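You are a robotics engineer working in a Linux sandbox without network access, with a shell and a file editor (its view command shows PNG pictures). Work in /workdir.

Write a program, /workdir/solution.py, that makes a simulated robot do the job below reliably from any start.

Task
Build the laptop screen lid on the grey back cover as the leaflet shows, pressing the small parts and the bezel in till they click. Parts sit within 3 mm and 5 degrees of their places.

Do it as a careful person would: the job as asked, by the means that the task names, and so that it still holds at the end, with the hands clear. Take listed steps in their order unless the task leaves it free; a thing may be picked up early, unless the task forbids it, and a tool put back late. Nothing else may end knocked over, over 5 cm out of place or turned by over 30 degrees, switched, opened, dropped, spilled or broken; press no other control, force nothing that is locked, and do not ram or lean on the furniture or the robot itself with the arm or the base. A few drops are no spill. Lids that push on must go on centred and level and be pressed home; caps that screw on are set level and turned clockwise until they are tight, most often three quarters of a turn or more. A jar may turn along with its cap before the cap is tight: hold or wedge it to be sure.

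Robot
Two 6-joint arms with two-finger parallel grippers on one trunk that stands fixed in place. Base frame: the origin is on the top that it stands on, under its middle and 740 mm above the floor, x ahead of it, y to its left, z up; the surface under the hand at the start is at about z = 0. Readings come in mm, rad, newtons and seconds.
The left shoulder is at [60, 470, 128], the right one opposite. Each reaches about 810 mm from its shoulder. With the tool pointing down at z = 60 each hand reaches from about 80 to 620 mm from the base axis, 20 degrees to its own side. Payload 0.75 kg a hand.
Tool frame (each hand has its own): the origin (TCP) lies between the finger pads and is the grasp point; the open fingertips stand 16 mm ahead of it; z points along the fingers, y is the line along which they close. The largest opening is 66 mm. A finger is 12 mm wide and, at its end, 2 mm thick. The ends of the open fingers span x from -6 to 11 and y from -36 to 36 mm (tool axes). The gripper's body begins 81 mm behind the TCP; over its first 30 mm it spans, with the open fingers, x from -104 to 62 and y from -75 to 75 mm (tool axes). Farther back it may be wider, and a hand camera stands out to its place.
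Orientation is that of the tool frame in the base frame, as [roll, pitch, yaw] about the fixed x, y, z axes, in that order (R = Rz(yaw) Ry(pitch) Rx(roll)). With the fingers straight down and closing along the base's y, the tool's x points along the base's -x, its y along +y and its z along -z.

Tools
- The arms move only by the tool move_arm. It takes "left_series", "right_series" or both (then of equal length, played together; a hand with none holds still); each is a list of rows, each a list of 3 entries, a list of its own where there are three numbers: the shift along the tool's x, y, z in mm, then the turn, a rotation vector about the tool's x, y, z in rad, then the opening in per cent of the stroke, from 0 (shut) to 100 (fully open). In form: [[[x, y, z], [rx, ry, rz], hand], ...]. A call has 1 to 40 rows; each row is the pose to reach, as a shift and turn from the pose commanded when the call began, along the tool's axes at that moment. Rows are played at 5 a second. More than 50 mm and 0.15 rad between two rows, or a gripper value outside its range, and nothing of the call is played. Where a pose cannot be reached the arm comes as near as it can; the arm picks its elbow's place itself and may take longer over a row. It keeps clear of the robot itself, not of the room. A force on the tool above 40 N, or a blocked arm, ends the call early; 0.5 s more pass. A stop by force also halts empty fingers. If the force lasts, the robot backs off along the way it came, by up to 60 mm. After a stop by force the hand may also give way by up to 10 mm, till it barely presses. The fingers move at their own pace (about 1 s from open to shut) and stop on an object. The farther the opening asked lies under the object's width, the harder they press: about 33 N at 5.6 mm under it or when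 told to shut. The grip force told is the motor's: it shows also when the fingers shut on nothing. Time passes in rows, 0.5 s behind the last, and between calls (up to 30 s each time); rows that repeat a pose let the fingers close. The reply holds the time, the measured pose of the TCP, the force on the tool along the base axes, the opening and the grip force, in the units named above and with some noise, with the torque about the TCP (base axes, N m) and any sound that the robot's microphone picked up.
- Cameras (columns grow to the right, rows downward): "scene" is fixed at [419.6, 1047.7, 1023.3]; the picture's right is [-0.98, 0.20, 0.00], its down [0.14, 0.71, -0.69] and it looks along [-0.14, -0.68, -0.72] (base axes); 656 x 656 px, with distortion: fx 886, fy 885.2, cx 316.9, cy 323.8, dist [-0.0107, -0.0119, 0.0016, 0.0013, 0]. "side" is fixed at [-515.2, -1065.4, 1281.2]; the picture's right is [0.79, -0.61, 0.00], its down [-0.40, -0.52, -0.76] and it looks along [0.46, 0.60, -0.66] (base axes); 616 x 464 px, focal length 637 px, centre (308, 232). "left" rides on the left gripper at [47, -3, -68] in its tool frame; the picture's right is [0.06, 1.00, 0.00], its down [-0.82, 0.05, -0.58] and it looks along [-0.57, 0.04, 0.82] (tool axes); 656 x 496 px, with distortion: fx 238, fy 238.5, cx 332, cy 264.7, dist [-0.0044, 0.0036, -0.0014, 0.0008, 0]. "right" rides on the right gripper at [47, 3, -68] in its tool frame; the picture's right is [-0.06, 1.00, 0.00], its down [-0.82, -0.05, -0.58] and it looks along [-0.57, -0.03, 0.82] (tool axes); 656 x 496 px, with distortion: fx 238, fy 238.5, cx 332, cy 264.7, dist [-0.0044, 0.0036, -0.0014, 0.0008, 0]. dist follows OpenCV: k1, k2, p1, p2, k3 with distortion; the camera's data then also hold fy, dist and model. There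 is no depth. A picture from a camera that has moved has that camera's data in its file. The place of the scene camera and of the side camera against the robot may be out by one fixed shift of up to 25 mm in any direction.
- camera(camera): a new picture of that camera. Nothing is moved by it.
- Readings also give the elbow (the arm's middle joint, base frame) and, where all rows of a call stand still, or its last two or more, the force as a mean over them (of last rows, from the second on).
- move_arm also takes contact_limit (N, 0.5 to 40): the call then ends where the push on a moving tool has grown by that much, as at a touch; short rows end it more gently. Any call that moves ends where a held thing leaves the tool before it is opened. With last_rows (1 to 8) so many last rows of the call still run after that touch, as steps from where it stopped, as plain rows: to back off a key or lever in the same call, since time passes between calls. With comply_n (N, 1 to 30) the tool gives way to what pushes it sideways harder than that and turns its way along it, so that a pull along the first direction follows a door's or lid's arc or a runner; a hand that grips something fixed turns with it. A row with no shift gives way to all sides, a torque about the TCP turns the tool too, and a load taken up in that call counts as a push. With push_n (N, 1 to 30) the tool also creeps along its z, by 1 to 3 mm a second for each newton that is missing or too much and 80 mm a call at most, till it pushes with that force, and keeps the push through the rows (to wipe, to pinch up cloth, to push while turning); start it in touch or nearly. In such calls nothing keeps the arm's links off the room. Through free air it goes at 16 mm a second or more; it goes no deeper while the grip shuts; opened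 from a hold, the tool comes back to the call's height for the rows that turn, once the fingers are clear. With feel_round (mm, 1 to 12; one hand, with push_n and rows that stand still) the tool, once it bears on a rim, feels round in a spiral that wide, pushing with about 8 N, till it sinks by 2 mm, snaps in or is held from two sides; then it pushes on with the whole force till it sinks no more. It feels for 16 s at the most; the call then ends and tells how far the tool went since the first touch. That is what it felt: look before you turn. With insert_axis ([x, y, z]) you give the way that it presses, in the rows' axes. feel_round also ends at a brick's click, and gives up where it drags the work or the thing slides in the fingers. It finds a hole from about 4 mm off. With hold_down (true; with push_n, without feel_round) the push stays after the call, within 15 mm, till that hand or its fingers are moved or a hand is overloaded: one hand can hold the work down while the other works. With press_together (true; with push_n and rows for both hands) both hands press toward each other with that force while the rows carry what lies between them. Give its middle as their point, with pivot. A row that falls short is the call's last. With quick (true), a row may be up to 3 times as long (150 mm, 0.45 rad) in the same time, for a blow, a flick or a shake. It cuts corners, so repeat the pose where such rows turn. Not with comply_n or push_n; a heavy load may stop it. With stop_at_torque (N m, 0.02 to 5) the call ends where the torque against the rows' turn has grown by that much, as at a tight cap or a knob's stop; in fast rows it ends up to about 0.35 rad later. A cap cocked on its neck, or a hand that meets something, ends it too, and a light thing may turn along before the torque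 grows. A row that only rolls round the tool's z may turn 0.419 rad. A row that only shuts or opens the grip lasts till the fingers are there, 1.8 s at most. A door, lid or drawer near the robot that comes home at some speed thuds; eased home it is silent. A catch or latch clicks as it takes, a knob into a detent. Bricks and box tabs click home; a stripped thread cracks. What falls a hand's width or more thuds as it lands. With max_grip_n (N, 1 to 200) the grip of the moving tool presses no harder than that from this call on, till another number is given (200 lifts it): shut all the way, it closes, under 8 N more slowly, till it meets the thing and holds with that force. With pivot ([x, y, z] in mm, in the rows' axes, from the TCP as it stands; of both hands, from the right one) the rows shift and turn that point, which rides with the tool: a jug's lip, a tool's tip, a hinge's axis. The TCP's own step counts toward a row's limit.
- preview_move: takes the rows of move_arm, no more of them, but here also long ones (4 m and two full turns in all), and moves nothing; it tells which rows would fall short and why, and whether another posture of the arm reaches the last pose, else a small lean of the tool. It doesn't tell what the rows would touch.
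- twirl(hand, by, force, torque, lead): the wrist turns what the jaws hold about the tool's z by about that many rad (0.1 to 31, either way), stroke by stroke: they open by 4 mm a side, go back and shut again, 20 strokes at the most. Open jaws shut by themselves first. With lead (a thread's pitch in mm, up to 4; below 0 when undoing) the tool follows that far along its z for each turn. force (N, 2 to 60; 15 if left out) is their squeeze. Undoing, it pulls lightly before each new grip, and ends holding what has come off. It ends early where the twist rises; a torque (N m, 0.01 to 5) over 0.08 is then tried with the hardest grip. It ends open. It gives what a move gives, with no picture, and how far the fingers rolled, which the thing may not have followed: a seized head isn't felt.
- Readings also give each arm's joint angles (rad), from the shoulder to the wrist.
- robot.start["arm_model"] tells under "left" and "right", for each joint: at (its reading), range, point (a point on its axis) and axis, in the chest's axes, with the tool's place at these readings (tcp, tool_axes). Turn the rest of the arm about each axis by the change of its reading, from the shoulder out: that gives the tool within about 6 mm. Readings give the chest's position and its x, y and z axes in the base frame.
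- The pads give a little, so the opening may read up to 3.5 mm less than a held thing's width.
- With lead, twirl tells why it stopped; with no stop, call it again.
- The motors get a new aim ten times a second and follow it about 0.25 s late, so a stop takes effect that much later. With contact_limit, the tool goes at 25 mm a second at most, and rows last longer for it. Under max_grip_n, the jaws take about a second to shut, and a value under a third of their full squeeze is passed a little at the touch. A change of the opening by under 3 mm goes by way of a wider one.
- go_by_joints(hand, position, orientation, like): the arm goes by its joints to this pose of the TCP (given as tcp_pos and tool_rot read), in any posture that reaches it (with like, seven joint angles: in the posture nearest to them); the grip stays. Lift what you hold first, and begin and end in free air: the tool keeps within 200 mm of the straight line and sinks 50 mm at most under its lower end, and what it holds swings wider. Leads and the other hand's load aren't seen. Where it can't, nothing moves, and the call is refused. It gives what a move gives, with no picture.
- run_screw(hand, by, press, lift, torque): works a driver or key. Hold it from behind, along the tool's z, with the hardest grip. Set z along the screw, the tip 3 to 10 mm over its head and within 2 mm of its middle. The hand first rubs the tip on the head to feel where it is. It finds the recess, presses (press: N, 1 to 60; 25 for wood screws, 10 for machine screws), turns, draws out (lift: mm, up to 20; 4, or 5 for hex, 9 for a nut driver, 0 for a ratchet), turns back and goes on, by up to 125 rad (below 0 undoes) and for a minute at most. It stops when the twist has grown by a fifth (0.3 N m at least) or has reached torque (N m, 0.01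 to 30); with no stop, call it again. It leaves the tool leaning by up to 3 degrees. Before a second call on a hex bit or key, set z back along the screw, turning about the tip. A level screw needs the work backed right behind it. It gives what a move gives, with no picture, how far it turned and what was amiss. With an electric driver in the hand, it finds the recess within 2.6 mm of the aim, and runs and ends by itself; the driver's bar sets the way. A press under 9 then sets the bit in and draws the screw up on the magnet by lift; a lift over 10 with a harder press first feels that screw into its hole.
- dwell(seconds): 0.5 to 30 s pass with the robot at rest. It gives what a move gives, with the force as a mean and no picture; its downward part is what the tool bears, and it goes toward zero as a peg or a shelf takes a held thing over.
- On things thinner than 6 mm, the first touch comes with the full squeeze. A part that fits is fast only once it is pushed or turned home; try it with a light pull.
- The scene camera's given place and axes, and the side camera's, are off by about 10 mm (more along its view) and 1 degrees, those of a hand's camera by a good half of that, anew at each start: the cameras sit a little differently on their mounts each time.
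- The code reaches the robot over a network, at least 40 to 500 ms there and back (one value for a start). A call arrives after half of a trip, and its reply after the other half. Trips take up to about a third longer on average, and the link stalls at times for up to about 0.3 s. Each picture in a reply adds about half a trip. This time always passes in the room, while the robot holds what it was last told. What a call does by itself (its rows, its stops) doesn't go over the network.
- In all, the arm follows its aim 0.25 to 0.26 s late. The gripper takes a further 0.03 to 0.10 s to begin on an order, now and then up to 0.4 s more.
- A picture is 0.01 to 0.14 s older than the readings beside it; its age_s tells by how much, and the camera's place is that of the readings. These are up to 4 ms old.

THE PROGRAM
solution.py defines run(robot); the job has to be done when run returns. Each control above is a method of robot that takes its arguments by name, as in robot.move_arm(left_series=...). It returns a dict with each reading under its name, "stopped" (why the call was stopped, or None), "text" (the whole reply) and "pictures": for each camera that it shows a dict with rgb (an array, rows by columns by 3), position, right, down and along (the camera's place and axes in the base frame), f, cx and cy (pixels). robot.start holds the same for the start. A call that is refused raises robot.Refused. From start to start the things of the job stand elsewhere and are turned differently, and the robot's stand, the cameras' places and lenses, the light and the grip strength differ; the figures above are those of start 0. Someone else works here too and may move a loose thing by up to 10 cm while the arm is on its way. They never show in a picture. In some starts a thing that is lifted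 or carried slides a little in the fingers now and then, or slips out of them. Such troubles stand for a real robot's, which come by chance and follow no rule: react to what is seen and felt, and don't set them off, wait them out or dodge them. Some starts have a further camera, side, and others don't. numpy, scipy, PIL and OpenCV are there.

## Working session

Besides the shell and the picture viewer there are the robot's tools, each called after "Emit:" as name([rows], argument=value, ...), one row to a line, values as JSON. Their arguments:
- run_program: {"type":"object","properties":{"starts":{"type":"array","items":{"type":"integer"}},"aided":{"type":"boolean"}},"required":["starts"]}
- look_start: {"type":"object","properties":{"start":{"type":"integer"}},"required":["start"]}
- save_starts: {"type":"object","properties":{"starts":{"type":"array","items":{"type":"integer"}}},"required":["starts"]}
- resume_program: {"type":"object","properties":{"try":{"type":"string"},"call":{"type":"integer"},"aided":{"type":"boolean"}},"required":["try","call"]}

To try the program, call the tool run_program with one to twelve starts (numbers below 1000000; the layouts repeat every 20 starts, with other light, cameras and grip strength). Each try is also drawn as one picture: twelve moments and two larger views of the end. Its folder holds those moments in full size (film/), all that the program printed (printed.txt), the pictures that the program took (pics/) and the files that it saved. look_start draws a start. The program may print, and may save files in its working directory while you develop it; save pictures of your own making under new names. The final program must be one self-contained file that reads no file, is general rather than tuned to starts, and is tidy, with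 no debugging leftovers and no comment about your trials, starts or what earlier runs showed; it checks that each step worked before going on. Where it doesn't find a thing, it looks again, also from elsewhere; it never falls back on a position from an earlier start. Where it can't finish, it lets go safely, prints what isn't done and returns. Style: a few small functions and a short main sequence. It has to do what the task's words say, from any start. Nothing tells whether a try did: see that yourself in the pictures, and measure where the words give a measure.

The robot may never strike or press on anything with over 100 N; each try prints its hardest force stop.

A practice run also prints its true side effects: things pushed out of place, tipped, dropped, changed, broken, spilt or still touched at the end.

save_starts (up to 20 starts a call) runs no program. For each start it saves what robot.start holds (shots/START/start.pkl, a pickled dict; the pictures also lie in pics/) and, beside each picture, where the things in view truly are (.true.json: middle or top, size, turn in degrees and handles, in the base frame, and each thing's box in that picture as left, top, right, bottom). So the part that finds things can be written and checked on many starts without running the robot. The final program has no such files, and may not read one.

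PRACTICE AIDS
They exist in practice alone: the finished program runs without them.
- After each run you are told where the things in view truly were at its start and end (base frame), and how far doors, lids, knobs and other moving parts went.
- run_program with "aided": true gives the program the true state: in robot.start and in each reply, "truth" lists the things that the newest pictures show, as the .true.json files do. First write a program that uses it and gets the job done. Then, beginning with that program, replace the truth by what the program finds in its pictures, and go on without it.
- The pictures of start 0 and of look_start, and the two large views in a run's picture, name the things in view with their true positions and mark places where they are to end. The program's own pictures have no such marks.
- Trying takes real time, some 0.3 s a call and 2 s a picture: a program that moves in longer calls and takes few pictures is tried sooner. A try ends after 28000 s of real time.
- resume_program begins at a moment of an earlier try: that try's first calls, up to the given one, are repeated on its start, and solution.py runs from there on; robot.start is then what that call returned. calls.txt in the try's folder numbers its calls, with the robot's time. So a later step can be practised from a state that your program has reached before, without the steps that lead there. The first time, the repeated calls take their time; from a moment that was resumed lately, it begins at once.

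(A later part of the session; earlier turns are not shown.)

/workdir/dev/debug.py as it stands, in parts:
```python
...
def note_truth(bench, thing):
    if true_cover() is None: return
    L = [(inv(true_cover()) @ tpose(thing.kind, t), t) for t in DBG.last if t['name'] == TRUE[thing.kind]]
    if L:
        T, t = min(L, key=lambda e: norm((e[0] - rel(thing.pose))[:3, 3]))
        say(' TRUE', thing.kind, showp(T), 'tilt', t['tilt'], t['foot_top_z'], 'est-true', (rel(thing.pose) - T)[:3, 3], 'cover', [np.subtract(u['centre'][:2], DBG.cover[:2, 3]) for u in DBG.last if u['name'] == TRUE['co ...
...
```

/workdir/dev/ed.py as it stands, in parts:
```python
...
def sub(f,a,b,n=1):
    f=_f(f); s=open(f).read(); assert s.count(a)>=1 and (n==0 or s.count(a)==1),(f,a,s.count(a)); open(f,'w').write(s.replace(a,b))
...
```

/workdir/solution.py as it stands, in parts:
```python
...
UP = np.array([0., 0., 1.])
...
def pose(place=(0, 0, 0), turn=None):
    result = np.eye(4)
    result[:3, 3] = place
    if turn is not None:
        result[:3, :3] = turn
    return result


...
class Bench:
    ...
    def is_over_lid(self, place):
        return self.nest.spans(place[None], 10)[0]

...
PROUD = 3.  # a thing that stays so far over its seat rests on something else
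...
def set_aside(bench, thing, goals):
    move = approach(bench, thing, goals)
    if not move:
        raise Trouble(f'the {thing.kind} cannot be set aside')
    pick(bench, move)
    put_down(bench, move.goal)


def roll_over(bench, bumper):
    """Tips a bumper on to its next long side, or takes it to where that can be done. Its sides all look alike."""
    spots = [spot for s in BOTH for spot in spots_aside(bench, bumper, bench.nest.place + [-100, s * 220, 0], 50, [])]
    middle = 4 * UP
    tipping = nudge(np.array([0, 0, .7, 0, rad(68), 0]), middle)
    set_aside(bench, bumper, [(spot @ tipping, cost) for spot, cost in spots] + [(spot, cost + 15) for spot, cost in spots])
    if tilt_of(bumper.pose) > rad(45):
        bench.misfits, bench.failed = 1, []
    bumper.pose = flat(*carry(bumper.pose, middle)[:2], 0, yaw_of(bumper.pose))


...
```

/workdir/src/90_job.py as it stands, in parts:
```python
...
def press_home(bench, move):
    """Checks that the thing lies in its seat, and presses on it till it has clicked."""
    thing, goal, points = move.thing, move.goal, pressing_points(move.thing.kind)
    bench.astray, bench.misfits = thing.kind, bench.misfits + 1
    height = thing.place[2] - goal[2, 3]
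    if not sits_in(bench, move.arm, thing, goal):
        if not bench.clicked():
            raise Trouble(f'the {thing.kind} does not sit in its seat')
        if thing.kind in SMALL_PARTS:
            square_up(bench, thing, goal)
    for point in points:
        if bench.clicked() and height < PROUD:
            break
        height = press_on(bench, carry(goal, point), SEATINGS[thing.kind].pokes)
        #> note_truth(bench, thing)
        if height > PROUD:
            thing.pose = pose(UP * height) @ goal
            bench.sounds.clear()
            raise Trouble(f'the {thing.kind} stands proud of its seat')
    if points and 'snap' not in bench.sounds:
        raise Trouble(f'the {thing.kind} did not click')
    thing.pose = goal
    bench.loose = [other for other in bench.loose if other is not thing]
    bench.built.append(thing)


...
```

```bash
cd /workdir && cat src/70_plan.py src/60_bench.py
```

```text
# ---------------------------------------------------------------- planning a move

Move = collections.namedtuple('Move', 'cost arm thing grasp width origin goal')
HOVER = 40.  # how high over a thing the hand stops to look at it
ROOM = 6.  # how far each finger stands off a thing before it grips


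def level_grasps(kind):
    """The ways to hold a thing: the tips' pose in its frame, its width there and a cost."""
    if 'hinge' in kind:
        return [(flat(-20.5, 0, 2.5, np.pi), 26, 0), (flat(-20.5, 0, 2.5), 26, 1)]
    if kind == 'panel':
        return [(flat(3, s * 85.3, 7, yaw), 2, 0) for s in BOTH for yaw in (0, np.pi)]
    if kind == 'bezel':
        return [(flat(-86, 0, 6, s * np.pi / 2), 33, 0) for s in BOTH]
    length, width, height, _ = SMALL_PARTS[kind]
    height -= 4.2 if kind == 'bumper' else 3.4
    by_the_ends = [(flat(0, 0, height, yaw), length, 1.5 if kind == 'cap' else 3) for yaw in (0, np.pi)]
    return by_the_ends + [(flat(0, 0, height, s * np.pi / 2), width, 0) for s in BOTH if kind != 'cap']


def grasps(kind):
    """The level grasps, and the same with the hand leaning, which reaches farther."""
    for (grasp, width, cost), lean in itertools.product(level_grasps(kind), (0, 10, -10, 20, -20, 30, -30, 38)):
        leaning = grasp @ pose((-3 * rad(lean), 0, 4 * abs(np.sin(rad(lean)))), rot_y(rad(lean)))
        yield leaning, width, cost + (lean / (22 if lean > 0 else 15)) ** 2


def reach_cost(arm, tips):
    if tilt_of(tips) > rad(45) or not all(arm.reaches(pose(UP * height) @ tips, .05) for height in (0, HOVER)):
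        return np.inf
    joints = arm.joints_for(tips)
    return 6 * max(LOWEST[2] + .5 - joints[2], 0) + 3 * max(abs(joints[5]) - 2.6, 0)


def crowding_cost(bench, arm, tips, opening, things):
    """A cost that grows as the fingers and the hand come near the things and the robot's own mast and feet."""
    fingers, hand = carry_balls(tips, finger_balls(round(opening))), carry_balls(tips, HAND_BALLS)
    pillars = bench.pillars()
    near = min(gap_to_bodies(fingers, things), gap_to_balls(fingers, pillars) - 4)
    far = min(gap_to_bodies(hand, set(things + bench.built)), gap_to_balls(hand, pillars),
              gap_to_balls(hand, base_balls(arm.shoulder)) / 3,
              gap_to_balls(link_balls(arm.shoulder, arm.joints_for(tips)), MAST_BALLS))
    return (max(6 - near, 0) / 2) ** 2 + (max(20 - far, 0) / 6) ** 2


def plan_move(bench, thing, goals, arms=None):
    """The cheapest way to take the thing to one of the (pose, cost) goals, or None."""
    best = Move(40, *[None] * 6)
    for arm, (grasp, width, cost) in itertools.product(arms or bench.arms, grasps(thing.kind)):
        cost += reach_cost(arm, thing.pose @ grasp)
        for move in bench.failed:
            likeness = move.grasp[:3, 1] @ grasp[:3, 1]
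            cost += 1.5 * (move.arm is arm and likeness > .9) + 1.2 * (abs(likeness) > .9 and thing.kind in SMALL_PARTS)
        if cost < best.cost:
            cost += crowding_cost(bench, arm, thing.pose @ grasp, min(width + 2 * ROOM, WIDEST), bench.things(thing))
        for goal, goal_cost in goals:
            if cost + goal_cost < best.cost and cost + goal_cost + reach_cost(arm, goal @ grasp) < best.cost:
                total = cost + goal_cost + reach_cost(arm, goal @ grasp)
                total += crowding_cost(bench, arm, goal @ grasp, width, bench.scenery)
                best = min(best, Move(total, arm, thing, grasp, width, thing.pose, goal), key=lambda move: move.cost)
    return best if best.arm else None


def thing_on_top(bench, thing, move):
    """The loose panel or bezel, if it lies over the thing or leaves the fingers no room."""
    for large in bench.sightings(*LARGE):
        if large is not thing and (thing.kind not in LARGE or large.place[2] > thing.place[2]):
            if large.gaps(thing.points(100)).min() < 2:
                return large
            if move and thing.kind not in LARGE:
                fingers = finger_balls(round(min(move.width + 2 * ROOM, WIDEST)))
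                if gap_to_bodies(carry_balls(thing.pose @ move.grasp, fingers), [large]) < 1.5:
                    return large
    return None


def spots_aside(bench, thing, centre, span, keep_off):
    """(pose, cost) goals round the centre where the thing keeps off the others and off the (points, weight) given."""
    pillars = bench.pillars()
    feet = [carry(flat(x, y, 0, angle), (radius, 0, 0)) for x, y, z, radius in pillars[pillars[:, 2] < 1]
            for angle in np.arange(0, 6.2, 1.05) if norm((x, y) - centre[:2]) < 400]
    lid = carry(bench.nest.pose, np.mgrid[-128:113:8j, -155:155:12j, 0:1].reshape(3, -1).T)
    groups = keep_off + [(np.vstack([lid] + feet + [other.points(100) for other in bench.scenery]), 30)]
    groups += [(other.points(60 if other.kind in LARGE else 12), 10 if other.kind in LARGE else 2)
               for other in bench.loose if other is not thing and not ('bar' in other.kind and thing.kind == 'bezel')]
    near = 1.5 * span + norm(thing.shape.size) / 2 + 30
    groups = [(points[norm((points - centre)[:, :2], axis=1) < near], weight) for points, weight in groups]
    points, weights = zip(*[group for group in groups if len(group[0])])
    starts, points = np.cumsum([0] + [len(group) for group in points[:-1]]), np.vstack(points)
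    spots = []
    for yaw in yaw_of(bench.nest.pose) + rad(np.arange(0, 360, 30)):
        turned = []
        for shift in itertools.product(np.linspace(-span, span, 19), repeat=2):
            spot = Thing(thing.kind, flat(*(centre[:2] + shift), centre[2], yaw))
            crowding = np.maximum(1 - np.minimum.reduceat(spot.gaps(points), starts) / 28, 0) ** 2
            turned.append((spot.pose, crowding @ weights + norm(shift) / 150 + abs(wrap(yaw - yaw_of(thing.pose))) / 3))
        spots += sorted(turned, key=lambda spot: spot[1])[:4]
    return spots
# ---------------------------------------------------------------- what is known of the bench

LARGE = ('panel', 'bezel')


def overlap(one, other):
    """Whether two sightings claim the same room."""
    if norm(one.place - other.place) > 220:
        return False
    return any((a.gaps(carry(b.pose, small_stencil(b.kind)[0])) < 2).mean() > .25 or
               (a.kind == b.kind and norm(a.place - b.place) < 14) for a, b in ((one, other), (other, one)))


class Bench:
    """The two arms and the things round them. The nest, as it was first seen, fixes the frame for all."""

    def __init__(self, robot):
        self.sounds = []  # the snaps and pops heard with the present part
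        self.arms = [Arm(robot, side, self.sounds) for side in SIDES]
        self.nest = self.move = self.hold = None
        self.loose, self.built, self.scenery = [], [], []
        self.clues = []  # places worth a look when something is missing
        self.astray = None  # the kind of a part that got out of the fingers and may lie on top of others
        self.failed = []  # the moves that went wrong with the present part
        self.misfits = 0  # how often the present part was let go in its seat to no avail
        self.covered = {}  # for the panel and the bezel: their first place, and the points they have covered all along
        self.strange = np.zeros((0, 4))  # balls over things that are no part of the job

    def other(self, arm):
        return self.arms[arm is self.arms[0]]

    def clicked(self):
        return self.sounds[-1:] == ['snap']

    def sightings(self, *kinds):
        return sorted((thing for thing in self.loose if thing.kind in kinds), key=lambda thing: -thing.clarity)

    def credible(self, kind):
        """The sightings that are clear enough to be tried again, after the moves that failed on them."""
        return [thing for thing in self.sightings(kind) if kind in LARGE or
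                thing.clarity * .75 ** sum(norm(move.origin[:3, 3] - thing.place) < 15 for move in self.failed) >= 1]

    def things(self, but=None):
        return [thing for thing in [self.nest] + self.built + self.loose + self.scenery if thing not in (None, but)]

    def bodies(self):
        return self.things() + [(SHAPES['mat'], self.nest.pose)]

    def pillars(self):
        return np.vstack([MAST_BALLS, self.strange] + [base_balls(arm.shoulder) for arm in self.arms])

    def is_over_lid(self, place):
        return self.nest.spans(place[None], 10)[0]

    def holds_place(self, places):
        """Whether things of the job can lie at these places."""
        beside_nest = abs(carry(inv(self.nest.pose), places)[..., :2] + [50, 0]) < [350, 580]
        clear = [norm(places[..., :2] - arm.shoulder[:2], axis=-1) > 118 for arm in self.arms]
        return beside_nest.all(-1) & np.all(clear, 0) & (norm(places[..., :2], axis=-1) > 50) & (places[..., 0] > -30)

    def get_bearings(self, arm, view, joints, doubt=1., tries=1, least=(.5, 50)):
        """Where the tips were in the view, by the lid in it, or None. The arm's calibration learns from it."""
        tips, lid = view.camera @ inv(arm.mount), [self.nest] + self.built
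        spread = spread_of(2, 1, .008, .008) * doubt ** 2
        fit = fit_bodies(view, lid, [body for body in self.bodies() if body not in lid], tips[:3, 3], spread, tries,
                         (20, 10, 5, 3) if doubt > 1 else (12, 6, 3))
        #> note_fix(self, arm, view, fit, tips)
        if fit.score < least[0] or fit.support < least[1]:
            return None
        if fit.support > 140:
            arm.calibration.learn(joints, inv(fit.motion) @ tips, inv(inv(fit.spread) - .9 * inv(spread)))
        return inv(fit.motion) @ tips

    def look(self, arm, sure=False):
        """A new view from the hand, with the hand's pose put right by the lid. With sure, the lid has to show."""
        view = arm.view()
        if self.hold:
            self.hold.follow()
        least = (.3, 15) if sure else (.42, 50) if self.is_over_lid(arm.tips()[:3, 3]) else (.6, 100)
        tips = self.get_bearings(arm, view, arm.joints, 1, 3 if sure else 1, least)
        if tips is None and sure:
            tips = self.get_bearings(arm, view, arm.joints, 2, 12)
            if tips is None:
                raise Trouble('the lid does not show as it should')
        if tips is not None:
            arm.correct(tips)
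            view.camera = tips @ arm.mount
        if self.hold:
            self.hold.follow()
        return view

    def measure(self, thing, views, tries):
        """Fits the thing to one view after the other, and tells the mean score."""
        scores = []
        for view in views:
            scores.append(thing.measure(view, self.bodies(), tries).score)
            thing.loosen(np.diag([.3, 3, .7, .004, .002, .001]) ** 2, thing.place)  # a view along the lid tells little of y
        return np.mean(scores)

    def check_large(self, view):
        """Follows the loose panel and bezel in the view, and forgets one that has gone from its place."""
        for thing in self.sightings(*LARGE):
            thing.loosen(spread_of(2.5, 1, .006, .006), view.camera[:3, 3])
            fit = thing.measure(view, self.bodies(), 3, least=.62)
            if 0 < fit.score < .3 and fit.support > 80 * fit.score:
                self.forget(thing)

    def find_on_top(self, view, kind):
        """The things of a kind that lie on the lid, the panel or the bezel."""
        supports = [thing for thing in self.things() if thing.kind in LARGE + ('nest',)]
        hiding = [thing for thing in self.built if thing.kind not in LARGE] + [(SHAPES['tapes and pads'], self.nest.pose)]
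        return find_small(view, [kind], hiding, supports,
                          lambda places: np.any([thing.spans(places, 8) for thing in supports], 0), supports)

    def notice(self, views):
        """Takes in the things that the views show. Of sightings that claim the same room, the clearest stays."""
        for kind in LARGE:
            if not any(thing.kind == kind for thing in self.things()):
                self.loose += find_large([view for view in views if view.camera[2, 3] > 160], kind, self.scenery)
        large = [thing for thing in self.things() if thing.kind in LARGE]
        hiding, fresh = [self.nest] + self.built + self.scenery + large, []
        kinds = [kind for kind in LOOKS if kind not in ORDER or kind in ORDER[len(self.built):]]
        for view in views:
            fresh += find_small(view, kinds, hiding, large, self.holds_place)
            if self.astray in LOOKS:
                fresh += self.find_on_top(view, self.astray)
        fresh.sort(key=lambda thing: -thing.clarity)
        for thing in self.sightings(*LOOKS):
            again = next((new for new in fresh if new.kind == thing.kind and overlap(new, thing)), None)
            if again:
                thing.clarity = max(thing.clarity, again.clarity)
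            if again and not self.is_over_lid(thing.place):  # on the lid, a first sighting tells little of the height
                half_turn = np.pi * (thing.kind in SMALL_PARTS and again.pose[:3, 0] @ thing.pose[:3, 0] < 0)
                thing.pose, thing.spread = again.pose @ flat(0, 0, 0, half_turn), again.spread
        kept = []
        for thing in sorted(self.sightings(*LOOKS) + fresh, key=lambda thing: -thing.clarity):
            if not any(overlap(thing, other) for other in kept):
                kept.append(thing)
        self.loose = self.sightings(*LARGE) + kept
        #> note_loose(self, views)

    def forget(self, thing):
        self.loose.remove(thing)
        self.clues.append(thing.place)

    def clearance(self, arm, path):
        """How near the hand and its load come to anything along a path of joint angles."""
        riding, load = np.vstack([finger_balls(round(arm.opening))[::2], HAND_BALLS]), None
        if self.hold and self.hold.arm is arm:
            load = self.hold.thing
            points = carry(self.hold.grip @ inv(load.pose), load.points(60))
            riding = np.vstack([riding, np.c_[points, .04 * norm(points, axis=1)]])
        other = self.other(arm)
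        pillars, things = np.vstack([self.pillars(), carry_balls(other.tips(), HAND_BALLS)]), self.things(load)
        stations = [carry_balls(arm.tips(joints), riding) for joints in path]
        beside = [gap_to_balls(balls, pillars) for balls in stations]
        unavoidable = max(20 - min(beside[0], beside[-1]), 0) if load else 0
        return min([min(beside) + unavoidable] + [gap_to_bodies(balls, things) for balls in stations])

    def travel(self, arm, goal, pace=1.):
        """Takes the tips to the goal: up, round the shoulder as low as is safe, and down."""
        arm.local = np.zeros(6)
        start, ways = arm.tips(), []
        for height, radius in ((45, None), (65, None), (45, 380), (65, 380), (105, None), (105, 380), (170, 330)):
            first, last = (pose(UP * max(height - end[2, 3], 0)) @ end for end in (start, goal))
            swing = arm.swing(first, last, radius)
            ways.append((self.clearance(arm, swing) - len(ways) / 2, arm.line(start, first) + swing + arm.line(last, goal)))
            if ways[-1][0] > 16:
                break
        #> say('travel', arm.side, showp(goal), np.round([way[0] for way in ways]))
        arm.follow(max(ways, key=lambda way: way[0])[1], pace)

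    def park(self, arm):
        rest = arm.outward(215, 0, 200)
        if norm(arm.tips()[:3, 3] - rest[:3, 3]) > 60:
            self.travel(arm, rest @ flat(0, 0, 0, np.clip(-arm.joints[5], -1.6, 1.6)))

    def go(self, arm, goal, pace=1.):
        self.park(self.other(arm))
        self.travel(arm, goal, pace)
```

```bash
cd /workdir && cat src/45_arm.py src/65_survey.py
```

```text
# ---------------------------------------------------------------- driving the soft arms

WIDEST = 66.
STIFFNESS = np.array([78, 135, 190, 70, 54, 30]) * 1e3  # N mm a rad
JOINT_CHOICES = [np.array(choice) for choice in itertools.product((False, True), repeat=6) if any(choice)]


class Trouble(Exception):
    """A step did not work as it should."""


class Arm:
    """One arm. Poses are those of its fingertips, as the calibration and the last look tell them."""

    def __init__(self, robot, side, sounds):
        self.robot, self.side, self.sign, self.sounds = robot, side, SIDES[side], sounds
        self.shoulder = np.add(robot.start['chest position'], robot.start['arm_model'][side]['point'][1]).round()
        self.calibration = Calibration(self.shoulder)
        self.local = np.zeros(6)  # what the last look found beyond the calibration
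        self.bias = np.zeros(6)  # what the joints' aims need beyond their known sag
        self.opening = WIDEST
        self.read(robot.start)
        self.commanded, self.in_step = self.tool, False
        picture = robot.start['pictures'][side]
        axes = Rotation.from_matrix(np.array([picture['right'], picture['down'], picture['along']]).T).as_matrix()
        self.mount = inv(self.tool @ TIPS) @ pose(picture['position'], axes)

    def read(self, reply):
        turn = Rotation.from_euler('xyz', reply[self.side + '_tool_rot']).as_matrix()
        self.tool = pose(reply[self.side + '_tcp_pos'], turn)
        self.joints = joint_angles(self.shoulder, self.tool)
        self.width, self.reply = reply[self.side + '_width'], reply
        self.listen(reply)

    def listen(self, reply):
        for heard in re.findall('heard: (.*)', reply['text']):
            self.sounds += re.findall('snap|pop', heard)

    def tips(self, joints=None):
        model = self.calibration.tips(self.joints if joints is None else joints)
        return nudge(self.local, model[:3, 3]) @ model

    def joints_for(self, tips):
        return self.calibration.joints(nudge(-self.local, tips[:3, 3]) @ tips)

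    def reaches(self, tips, margin=0.):
        joints = self.joints_for(tips)
        return bool(np.all((joints > LOWEST + margin) & (joints < HIGHEST - margin)))

    def correct(self, tips):
        """Takes this as the true pose of the tips, till they travel elsewhere."""
        self.local = difference(tips, self.calibration.tips(self.joints))

    def snapshot(self):
        reply = self.robot.camera(camera=self.side)
        self.listen(reply)
        return reply['pictures'][self.side]

    def view(self, picture=None, joints=None):
        view = View(picture or self.snapshot(), self.tips(joints) @ self.mount)
        tool = view.camera @ inv(TIPS @ self.mount)
        for piece, s in itertools.product(FINGER_PIECES, BOTH):
            corners = view.project(carry(tool, np.add(piece, [0, self.width / 2, 0]) * [1, s, 1]))
            cv2.fillConvexPoly(view.free, cv2.convexHull(corners.round().astype('i4')), 0)
        view.free = cv2.erode(view.free, np.ones((5, 5), 'u1'))
        return view

    def aim(self, joints, heading=0.):
        """The command that leaves the joints at these angles when they come there with that heading."""
        forearm = np.sin(joints[1] + joints[2])
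        lever = np.sin(joints[1] + ELBOW_OFFSET) + forearm / 2
        sag = np.array([0, 17 * lever, 11 * forearm, 0, 0, 0])
        friction = np.array([6, 6.5 + 6 * max(lever, 0), 8, 3.5, 3.5, 5])
        return joints + self.bias + (friction * heading - sag) / 1e3

    def send(self, poses):
        """Plays poses of the tool with the present opening. Tells what hindered the arm, if anything did."""
        steps = [inv(self.commanded) @ goal for goal in poses]
        rows = [[step[:3, 3].round(4).tolist(), rot_vector(step).round(7).tolist(), 100 * self.opening / WIDEST]
                for step in steps]
        try:
            self.read(self.robot.move_arm(**{self.side + '_series': rows}))
        except self.robot.Refused as refusal:
            raise Trouble(f'the {self.side} arm refused a move: {refusal}') from None
        self.commanded = poses[-1]
        hindrance = self.reply['stopped'] or ('out of reach' in self.reply['text'] and 'out of reach')
        if hindrance:
            self.commanded, self.in_step = self.tool, False
        return hindrance

    def play(self, aims):
        """Sends the joints' aims as rows, with more rows between those that lie too far apart."""
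        poses = [self.commanded]
        for aim in aims:
            last, step = poses[-1], difference(tool_pose(self.shoulder, aim), poses[-1])
            count = int(max(norm(step[:3]) / 48, norm(step[3:]) / .145)) + 1
            poses += [nudge(step * (k + 1) / count, last[:3, 3]) @ last for k in range(count)]
        for first in range(1, len(poses), 40):
            hindrance = self.send(poses[first:first + 40])
            if hindrance:
                raise Trouble(f'the {self.side} arm was stopped: {hindrance}')

    def resync(self):
        """Makes the commanded pose a known one. The hand has to be in free air."""
        goal = tool_pose(self.shoulder, self.aim(self.joints))
        try:
            self.read(self.robot.go_by_joints(
                hand=self.side, position=goal[:3, 3].tolist(), like=list(self.reply[self.side + '_joint angles']),
                orientation=Rotation.from_matrix(goal[:3, :3]).as_euler('xyz').tolist()))
            self.commanded, self.bias, self.in_step = goal, np.zeros(6), not self.reply['stopped']
        except self.robot.Refused as refusal:
            print(refusal)

    def follow(self, path, pace=1.):
        """Moves through a list of joint angles, starting and stopping softly."""
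        path = np.vstack([self.joints, np.clip(path, LOWEST, HIGHEST)])
        tools = [tool_pose(self.shoulder, joints) for joints in path]
        steps = [difference(b, a) for a, b in zip(tools, tools[1:])]
        marks = np.cumsum([0] + [max(norm(s[:3]) / 45, norm(s[3:]) / .14, 1e-6) / pace for s in steps])
        count = int(marks[-1]) + 4
        speeds = np.minimum(np.minimum(np.arange(count) + 1, np.arange(count)[::-1] * .8 + .4) / 2.4, 1)
        stops = np.cumsum(speeds) / speeds.sum() * marks[-1]
        rows = np.array([np.interp(np.r_[0, stops], marks, joint) for joint in path.T]).T
        aims, heading = [], np.zeros(6)
        for before, joints in zip(rows, rows[1:]):
            heading = np.clip(heading + (joints - before) / .002, -1, 1)
            aims.append(self.aim(joints, heading))
        self.play(aims + [aims[-1], self.aim(path[-1])])

    def line(self, start, goal):
        """Joint angles along the straight way between two poses of the tips."""
        step = difference(goal, start)
        count = int(norm(step[:3]) / 15) + 1
        return [self.joints_for(nudge(step * (k + 1) / count, start[:3, 3]) @ start) for k in range(count)]

    def swing(self, start, goal, radius=None):
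        """Joint angles for a swing round the shoulder, with the wrist drawn to that radius on the way if one is given."""
        ends = []
        for tips in (start, goal):
            wrist, yaw = carry(tips, WRIST) - self.shoulder, yaw_of(tips)
            bearing = np.arctan2(wrist[1], wrist[0])
            ends.append([norm(wrist[:2]), bearing, tips[2, 3], wrap(yaw - bearing), *rot_vector(rot_z(-yaw) @ tips[:3, :3])])
        corners = [ends[0]] + [[radius or end[0]] + end[1:] for end in ends] + [ends[1]]
        path = []
        for a, b in zip(corners, corners[1:]):
            count = int(norm(np.subtract(b, a) * [1, 500, 1, 120, 200, 200, 0]) / 25) + 2
            for out, bearing, height, roll, *lean in np.linspace(a, b, count)[1:]:
                turn = rot_z(bearing + roll) @ rot(lean)
                place = self.shoulder + rot_z(bearing)[:, 0] * out - turn @ WRIST
                path.append(self.joints_for(pose((*place[:2], height), turn)))
        return path

    def outward(self, radius, bearing, height, roll=0.):
        """A pose of the tips, pointing down. Its bearing from the shoulder counts away from the robot's middle."""
        return flat(*self.shoulder[:2], 0, self.sign * bearing) @ flat(radius, 0, height, self.sign * roll)

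    def glide(self, goal, pace=.5):
        self.follow(self.line(self.tips(), goal), pace)

    def settle(self, goal, tolerance, tries, above=0., at=np.eye(4)):
        """Nudges the arm till the frame at, which rides on the tips, is within the tolerances of the goal,
        or that far above it on the arc along which the shoulder lets it down. Tells whether it got there.

        Each joint that is moved stops a little off, so as few and as short levers are moved as will do.
        """
        for remaining in range(tries, -1, -1):
            now = self.tips() @ at
            effects = self.calibration.effects(self.joints, now[:3, 3])
            arc, weights = effects[:, 1] / -effects[2, 1], np.eye(6)
            weights[:, 2] += arc * [1, 1, 0, 1, 1, 1] * (above > 0)
            weights /= np.array(tolerance)[:, None]
            miss, effects = weights @ (difference(goal, now) - above * arc), weights @ effects
            if abs(miss).max() < 1 or not remaining:
                return abs(miss).max() < 1
            options = []
            for choice in JOINT_CHOICES:
                step = np.zeros(6)
                step[choice] = np.linalg.lstsq(effects[:, choice], miss, rcond=None)[0]
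                options.append((norm(miss - effects @ step) ** 2 + norm(effects[:, choice] * .001) ** 2, tuple(step)))
            step = np.array(min(options)[1])
            wanted = self.joints + step
            self.play([self.aim(wanted, np.sign(step))] * 2 + [self.aim(wanted)])
            #> DBG.log.append((self.side, wanted, step, self.joints, self.bias.copy()))
            self.bias = .95 * self.bias + np.clip(.2 * (wanted - self.joints), -.003, .003)

    def press(self, depth, force):
        """Lets the shoulder sink by depth and then bears down with about that force."""
        tips = self.tips()[:3, 3]
        effects = self.calibration.effects(self.joints, tips)
        shoulder = np.eye(6)[1]
        sunk = [self.aim(self.joints + shoulder * share * depth / -effects[2, 1], shoulder) for share in (.3, .7, 1)]
        self.play(sunk + [sunk[-1] - share * force * effects[2] / STIFFNESS for share in (.2, .5, 1, 1)])

    def relax(self):
        self.play([self.aim(self.joints)] * 2)

    def grip(self, opening):
        self.opening = float(np.clip(opening, 0, WIDEST))
        self.send([self.commanded] * 2)
# ---------------------------------------------------------------- looking round

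# radius, height and bearings (degrees) of the tips for a look over the bench
SURVEY = ((215, 212, (-25, -85)), (365, 212, (-85, -50, -15)), (500, 190, (5, -22, -48, -75)))
PLACE_WIDTH = 800.  # from one work place on the bench to the next
# places over the nest (y toward the arm's side), yaw and lean (degrees) from which an arm is calibrated
CALIBRATION_POSES = ((-20, 60, 170, 0, 15), (-30, 110, 130, -80, 0), (40, 100, 90, -160, 10), (-70, 20, 90, 0, -10),
                     (0, 80, 110, 70, 10))


def sweep(bench, arm, offset=0., roll=0.):
    """Pictures of the arm's side of the bench, each with its joint angles."""
    shots = []
    arm.opening = WIDEST
    for radius, height, bearings in SURVEY:
        for bearing in bearings:
            bench.go(arm, arm.outward(radius, rad(bearing + offset), height, roll))
            shots.append((arm.snapshot(), arm.joints))
    return shots


def find_nest(bench, arm, shots):
    """Finds the nest in the arm's pictures, with more from higher up if need be, and sets the arm's frame by it."""
    for further in ((380, -60, 270, 1), (440, -70, 230, -.7), (450, -45, 230, -1.5), None):
        ahead = {arm.view(picture, joints): joints for picture, joints in shots if abs(arm.tips(joints)[1, 3]) < 220}
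        found = {**find_large(ahead, 'nest', []), **find_large(ahead, 'nest', find_large(ahead, 'panel', []))}
        if found:
            nest = max(found, key=lambda thing: thing.clarity)
            bench.nest = bench.nest or Thing('nest', flat(*nest.place[:2], 0, yaw_of(nest.pose)))
            joints = ahead[found[nest]]
            tips = bench.nest.pose @ inv(nest.pose) @ arm.tips(joints)
            return arm.calibration.learn(joints, tips, spread_of(4, 3, .015, .005))
        if further:
            bench.go(arm, arm.outward(further[0], rad(further[1]), *further[2:]))
            shots.append((arm.snapshot(), arm.joints))
    raise Trouble('the back cover was not found')


def calibrate(bench, arm, shots=()):
    """Looks at the nest from several sides to learn the arm's errors, and uses earlier shots too."""
    close = []
    for x, y, z, yaw, lean in CALIBRATION_POSES:
        turn = rot_z(rad(arm.sign * yaw)) @ rot_y(rad(lean))
        poses = (bench.nest.pose @ pose((x, arm.sign * (y + nearer), z), turn) for nearer in range(0, 200, 25))
        for tips in itertools.islice((tips for tips in poses if arm.reaches(tips, .1)), 1):
            bench.go(arm, tips)
            close.append((arm.snapshot(), arm.joints))
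    for doubt, tries, used in ((3, 10, close), (1, 2, close + list(shots))):
        for picture, joints in used:
            view = arm.view(picture, joints)
            bench.check_large(view)
            bench.get_bearings(arm, view, joints, doubt, tries)


def find_leaflet(bench, views):
    """A leaflet leans behind each work place. The hands keep off them, and their pictures are not taken for parts."""
    leaflet = Thing('leaflet', bench.nest.pose @ pose((190, 0, 0), rot_y(rad(-54))), spread_of(12, 2, .01, .03))
    for view in sorted(views, key=lambda view: -view.shows(leaflet.points()).sum())[:3]:
        leaflet.measure(view, [], 8, (16, 8, 4))
        leaflet.loosen(spread_of(3, 1, .005, .005), leaflet.place)
    bench.scenery = [Thing('leaflet', leaflet.pose @ pose((0, y, 0))) for y in (0, PLACE_WIDTH, -PLACE_WIDTH)]


def get_to_know(bench):
    """Looks over the bench with both arms, calibrates them on the nest and notes what lies about."""
    shots = {}
    for arm in bench.arms:
        arm.resync()
    for arm in bench.arms:
        shots[arm] = sweep(bench, arm)
        arm.mount = find_mount([picture for picture, _ in shots[arm]], TIPS @ arm.mount, arm.width)
        find_nest(bench, arm, shots[arm])
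        if not bench.sightings('panel'):
            bench.loose += find_large([arm.view(*shot) for shot in shots[arm]], 'panel', [])
        calibrate(bench, arm, shots[arm])
    views = [arm.view(*shot) for arm in bench.arms for shot in shots[arm]]
    find_leaflet(bench, views)
    bench.notice(views)


def view_from_above(bench, place, height=230., number=0):
    """A view down on the place by the arm that gets the best one; each number looks from another side."""
    options = []
    for arm, roll, lean in itertools.product(bench.arms, (0, 1.3, -1.3, 2.6, -2.6), (0, .3, -.3)):
        bearing = np.arctan2(*(place - arm.shoulder)[1::-1])
        turn = rot_z(bearing + roll) @ rot_y(lean)
        eye = place * [1, 1, 0] + turn @ rot_y(-.2) @ UP * height
        tips = arm.calibration.tips(np.clip(arm.joints_for(pose(eye - turn @ arm.mount[:3, 3], turn)), LOWEST + .1, HIGHEST - .1))
        cost = norm((tips @ arm.mount)[:3, 3] - eye) / 15 + norm(place - arm.shoulder) / 200 + 3 * abs(lean)
        cost += abs(roll - (0, 1.3, -1.3)[number % 3]) + max(25 - bench.clearance(arm, [arm.joints_for(tips)]), 0)
        options.append((cost, arm, tips))
    _, arm, tips = min(options, key=lambda option: option[0])
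    arm.opening = WIDEST
    bench.go(arm, tips)
    view = bench.look(arm)
    bench.check_large(view)
    return view


def follow_clues(bench, kind, count=1):
    """Looks where things lay before, the latest first, till so many of that kind are seen."""
    while bench.clues and len(bench.credible(kind)) < count:
        place = bench.clues.pop()
        for number in range(3):
            if len(bench.credible(kind)) < count:
                bench.notice([view_from_above(bench, place, 300 if kind in LARGE else 250, number)])


def look_everywhere(bench, kind, roll):
    for arm in bench.arms:
        if not bench.credible(kind):
            views = [arm.view(*shot) for shot in sweep(bench, arm, 8, roll)]
            for view in views:
                bench.check_large(view)
            bench.notice(views)
```

```bash
cd /workdir && cat dev/ed.py && python3 - <<'E'
import sys; sys.path.insert(0,'dev')
from ed import *
sub('90', """    set_aside(bench, bumper, [(spot @ tipping, cost) for spot, cost in spots] + [(spot, cost + 15) for spot, cost in spots])
""", """    tipped = [(spot @ tipping, cost) for spot, cost in spots if not bench.is_over_lid(bumper.place)]
    set_aside(bench, bumper, tipped + [(spot, cost + 15) for spot, cost in spots])
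""")
sub('90', """        #> note_truth(bench, thing)
        if height > PROUD:
            thing.pose = pose(UP * height) @ goal
""", """        #> note_truth(bench, thing)
        thing.pose = pose(UP * max(height, .7)) @ goal
        if height > PROUD:
""")
E
./dev/build.sh dev && tail -5 solution.py; cat dev/build.sh; cat dev/debug.py
```

```text
import glob
def _f(f): return glob.glob(f'/workdir/src/{f}*')[0] if '/' not in f else f
def sub(f,a,b,n=1):
    f=_f(f); s=open(f).read(); assert s.count(a)>=1 and (n==0 or s.count(a)==1),(f,a,s.count(a)); open(f,'w').write(s.replace(a,b))
def between(f,a,b,new):
    f=_f(f); s=open(f).read(); i=s.index(a); j=s.index(b,i) if b else len(s); open(f,'w').write(s[:i]+new+s[j:])
1953 lines
        a.calibration.errors, a.calibration.samples = d.pop('errors'), d.pop('samples'); [d.pop(k) for k in ('tool', 'joints')]; vars(a).update(d)
    return True
def finish(bench):
    pickle.dump(DBG.log, open('settle.pkl', 'wb'))
    say('END', bench.sounds, 'real', round(time.time() - DBG.t0), 'cpu', round(time.process_time()))
#!/bin/bash
# build.sh            -> final solution.py (debug lines '#> ' stripped)
# build.sh dev [more] -> debug lines on, dev/debug.py and more files appended
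cd /workdir; python3 - "$@" <<'PY'
import sys,glob,re
dev=sys.argv[1:2]==['dev']
parts=[open(f).read().strip('\n') for f in sorted(glob.glob('src/*.py'))+(['dev/debug.py']+sys.argv[2:])*dev]
s='\n\n\n'.join(parts)+'\n'
s=s.replace('#> ','') if dev else re.sub(r'(?m)^ *#> .*\n','',s)
compile(s,'solution.py','exec');open('solution.py','w').write(s);print(s.count('\n'),'lines')
PY
# ================================================================ development only
import pickle, time, traceback, os, sys, builtins
np.set_printoptions(suppress=True, precision=1, linewidth=200)
DBG = type('D', (), dict(out=None, calls=0, t=0., pic=0, truth={}, n=0, t0=time.time(), log=[]))
def say(*a):
    if DBG.out is None: DBG.out = open('out.txt', 'w')
    builtins.print(f'[{DBG.calls} {DBG.t:.0f}s]', *a, file=DBG.out, flush=True)
def print(*a):
    builtins.print(*a); say('PRINT', *a)
def show(d): return np.array2string(np.r_[d[:3], np.degrees(d[3:])], precision=1)
def showp(T): return show(np.r_[T[:3, 3], Rotation.from_matrix(T[:3, :3]).as_euler('xyz')])
class Logged:
    def __init__(s, r):
        s.r = r; s.start = dict(r.start); s.Refused = r.Refused; s.note(r.start)
        if r.start['t'] > 1: s.start['pictures'] = {k: dict(right=[1, 0, 0], down=[0, 1, 0], along=[0, 0, 1], position=[0, 0, 0]) for k in SIDES}
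    def note(s, o):
        if o.get('truth'):
            for n in {t['name'] for t in o['truth']}:
                new = [t for t in o['truth'] if t['name'] == n]
                DBG.truth[n] = new + [t for t in DBG.truth.get(n, []) if all(norm(np.subtract(t['centre'], u['centre'])) > 3 for u in new)]
            DBG.last = o['truth']
    def __getattr__(s, name):
        def call(**kw):
            o = getattr(s.r, name)(**kw); DBG.calls += 1; DBG.t = o.get('t', DBG.t); s.note(o)
            if name == 'camera': DBG.pic = DBG.calls; o['pictures'][kw['camera']]['n'] = DBG.calls
            extra = [l for l in o['text'].split('\n') if l and not l.startswith(('t:', 'left_', 'right_', 'chest ', 'left joints allow', 'right joints allow', 'stops so far'))]
            if extra and name != 'camera': say('  TEXT', ' | '.join(extra)[:400])
            return o
        return call
_view_init = View.__init__
def _vi(self, picture, camera): _view_init(self, picture, camera); self.n = picture.get('n', 0)
View.__init__ = _vi
def keep(label, view, bodies, **more):
    names = {id(s): k for k, s in SHAPES.items()}
    with open('fits.pkl', 'ab') as f:
        pickle.dump(dict(label=label, n=view.n, camera=view.camera.copy(), free=cv2.imencode('.png', view.free)[1], bodies=[(names.get(id(s)), T) for s, T in bodies], **more), f)
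TRUE = {'aerial': 'copper aerial', 'microphone': 'pink microphone', 'webcam': 'green webcam board', 'catch': 'gold lid catch', 'clip': 'white wire clip', 'cap': 'hinge cap', 'bumper': 'red bumper',
        'left hinge': 'left lid hinge', 'right hinge': 'right lid hinge', 'panel': 'new display panel', 'bezel': 'new black bezel', 'cover': 'grey back cover'}
def tpose(kind, t):
    T = flat(*t['centre'][:2], t['foot_top_z'][0], rad(t['yaw'] + 90))
    return T @ pose((-35, -4 if 'left' in kind else 4, 0)) if 'hinge' in kind else T
def true_cover():
    if not hasattr(DBG, 'cover') and TRUE['cover'] in DBG.truth: DBG.cover = flat(*DBG.truth[TRUE['cover']][0]['centre'][:2], 0)
    return getattr(DBG, 'cover', None)
def rel(T): return inv(DBG.bench.nest.pose) @ T if DBG.bench.nest else T
def note_measure(thing, view, fit, before):
    if fit.support > 0:
        say(' see', thing.kind, view.n, f'{fit.score:.2f}/{fit.support:.0f}', show(difference(fit.motion @ before, before)), showp(rel(thing.pose))); keep(thing.kind, view, [(thing.shape, fit.motion @ before)])
def note_fix(bench, arm, view, fit, tips):
    if fit.support > 0:
        say(' fix', arm.side, view.n, f'{fit.score:.2f}/{fit.support:.0f}', show(difference(inv(fit.motion) @ tips, tips)))
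        keep('fix', view, [(t.shape, fit.motion @ t.pose) for t in [bench.nest] + bench.built], joints=arm.joints, side=arm.side, others=[(t.kind, t.pose) for t in bench.loose])
def note_truth(bench, thing):
    if true_cover() is None: return
    L = [(inv(true_cover()) @ tpose(thing.kind, t), t) for t in DBG.last if t['name'] == TRUE[thing.kind]]
    if L:
        T, t = min(L, key=lambda e: norm((e[0] - rel(thing.pose))[:3, 3]))
        say(' TRUE', thing.kind, showp(T), 'tilt', t['tilt'], t['foot_top_z'], 'est-true', (rel(thing.pose) - T)[:3, 3], 'cover', [np.subtract(u['centre'][:2], DBG.cover[:2, 3]) for u in DBG.last if u['name'] == TRUE['cover']])
def note_loose(bench, views):
    def err(t):
        if true_cover() is None or t.kind not in TRUE: return ''
        return '~%.0f' % min([norm((inv(true_cover()) @ tpose(t.kind, u) - rel(t.pose))[:2, 3]) for u in DBG.truth.get(TRUE[t.kind], [])], default=-1)
    say('loose', [v.n for v in views][:3], '; '.join(f'{t.kind} {rel(t.pose)[0, 3]:.0f},{rel(t.pose)[1, 3]:.0f} {t.clarity:.1f}{err(t)}' for t in sorted(bench.loose, key=lambda t: t.kind)))
    for v in views: keep('loose', v, [tuple(t) for t in bench.loose + bench.scenery])
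def checkpoint(bench):
    th = lambda L: [(t.kind, t.pose, t.spread, t.clarity) for t in L]
    with open('check.pkl', 'ab') as f:
        pickle.dump(dict(call=DBG.calls, t=DBG.t, cover=true_cover(), nest=bench.nest.pose, loose=th(bench.loose), built=th(bench.built), scenery=th(bench.scenery),
                         rest={k: v for k, v in vars(bench).items() if k not in ('arms', 'nest', 'hold', 'loose', 'built', 'scenery', 'failed', 'move')},
                         arms=[dict({k: v for k, v in vars(a).items() if k in ('local', 'bias', 'opening', 'commanded', 'mount', 'tool', 'joints', 'width')}, errors=a.calibration.errors, samples=a.calibration.samples) for a in bench.arms]), f)
CHECK = None
def restore(bench):
    if CHECK is None or bench.arms[0].robot.start['t'] < 1: return False
    import base64, zlib
    c = min(pickle.loads(zlib.decompress(base64.b64decode(CHECK))), key=lambda c: abs(c['t'] - bench.arms[0].robot.start['t'])); say('restored', c['call'], c['t'], bench.arms[0].robot.start['t'])
    DBG.calls = c['call']
    if c['cover'] is not None: DBG.cover = c['cover']
    bench.nest = Thing('nest', c['nest'])
    for k in ('loose', 'built', 'scenery'): setattr(bench, k, [Thing(*t) for t in c[k]])
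    bench.sounds.clear(); c['rest'].pop('sounds'); vars(bench).update(c['rest'])
    for a, d in zip(bench.arms, c['arms']):
        say('pose now - then', show(difference(a.tool, d['tool'])))
        a.calibration.errors, a.calibration.samples = d.pop('errors'), d.pop('samples'); [d.pop(k) for k in ('tool', 'joints')]; vars(a).update(d)
    return True
def finish(bench):
    pickle.dump(DBG.log, open('settle.pkl', 'wb'))
    say('END', bench.sounds, 'real', round(time.time() - DBG.t0), 'cpu', round(time.process_time()))
```

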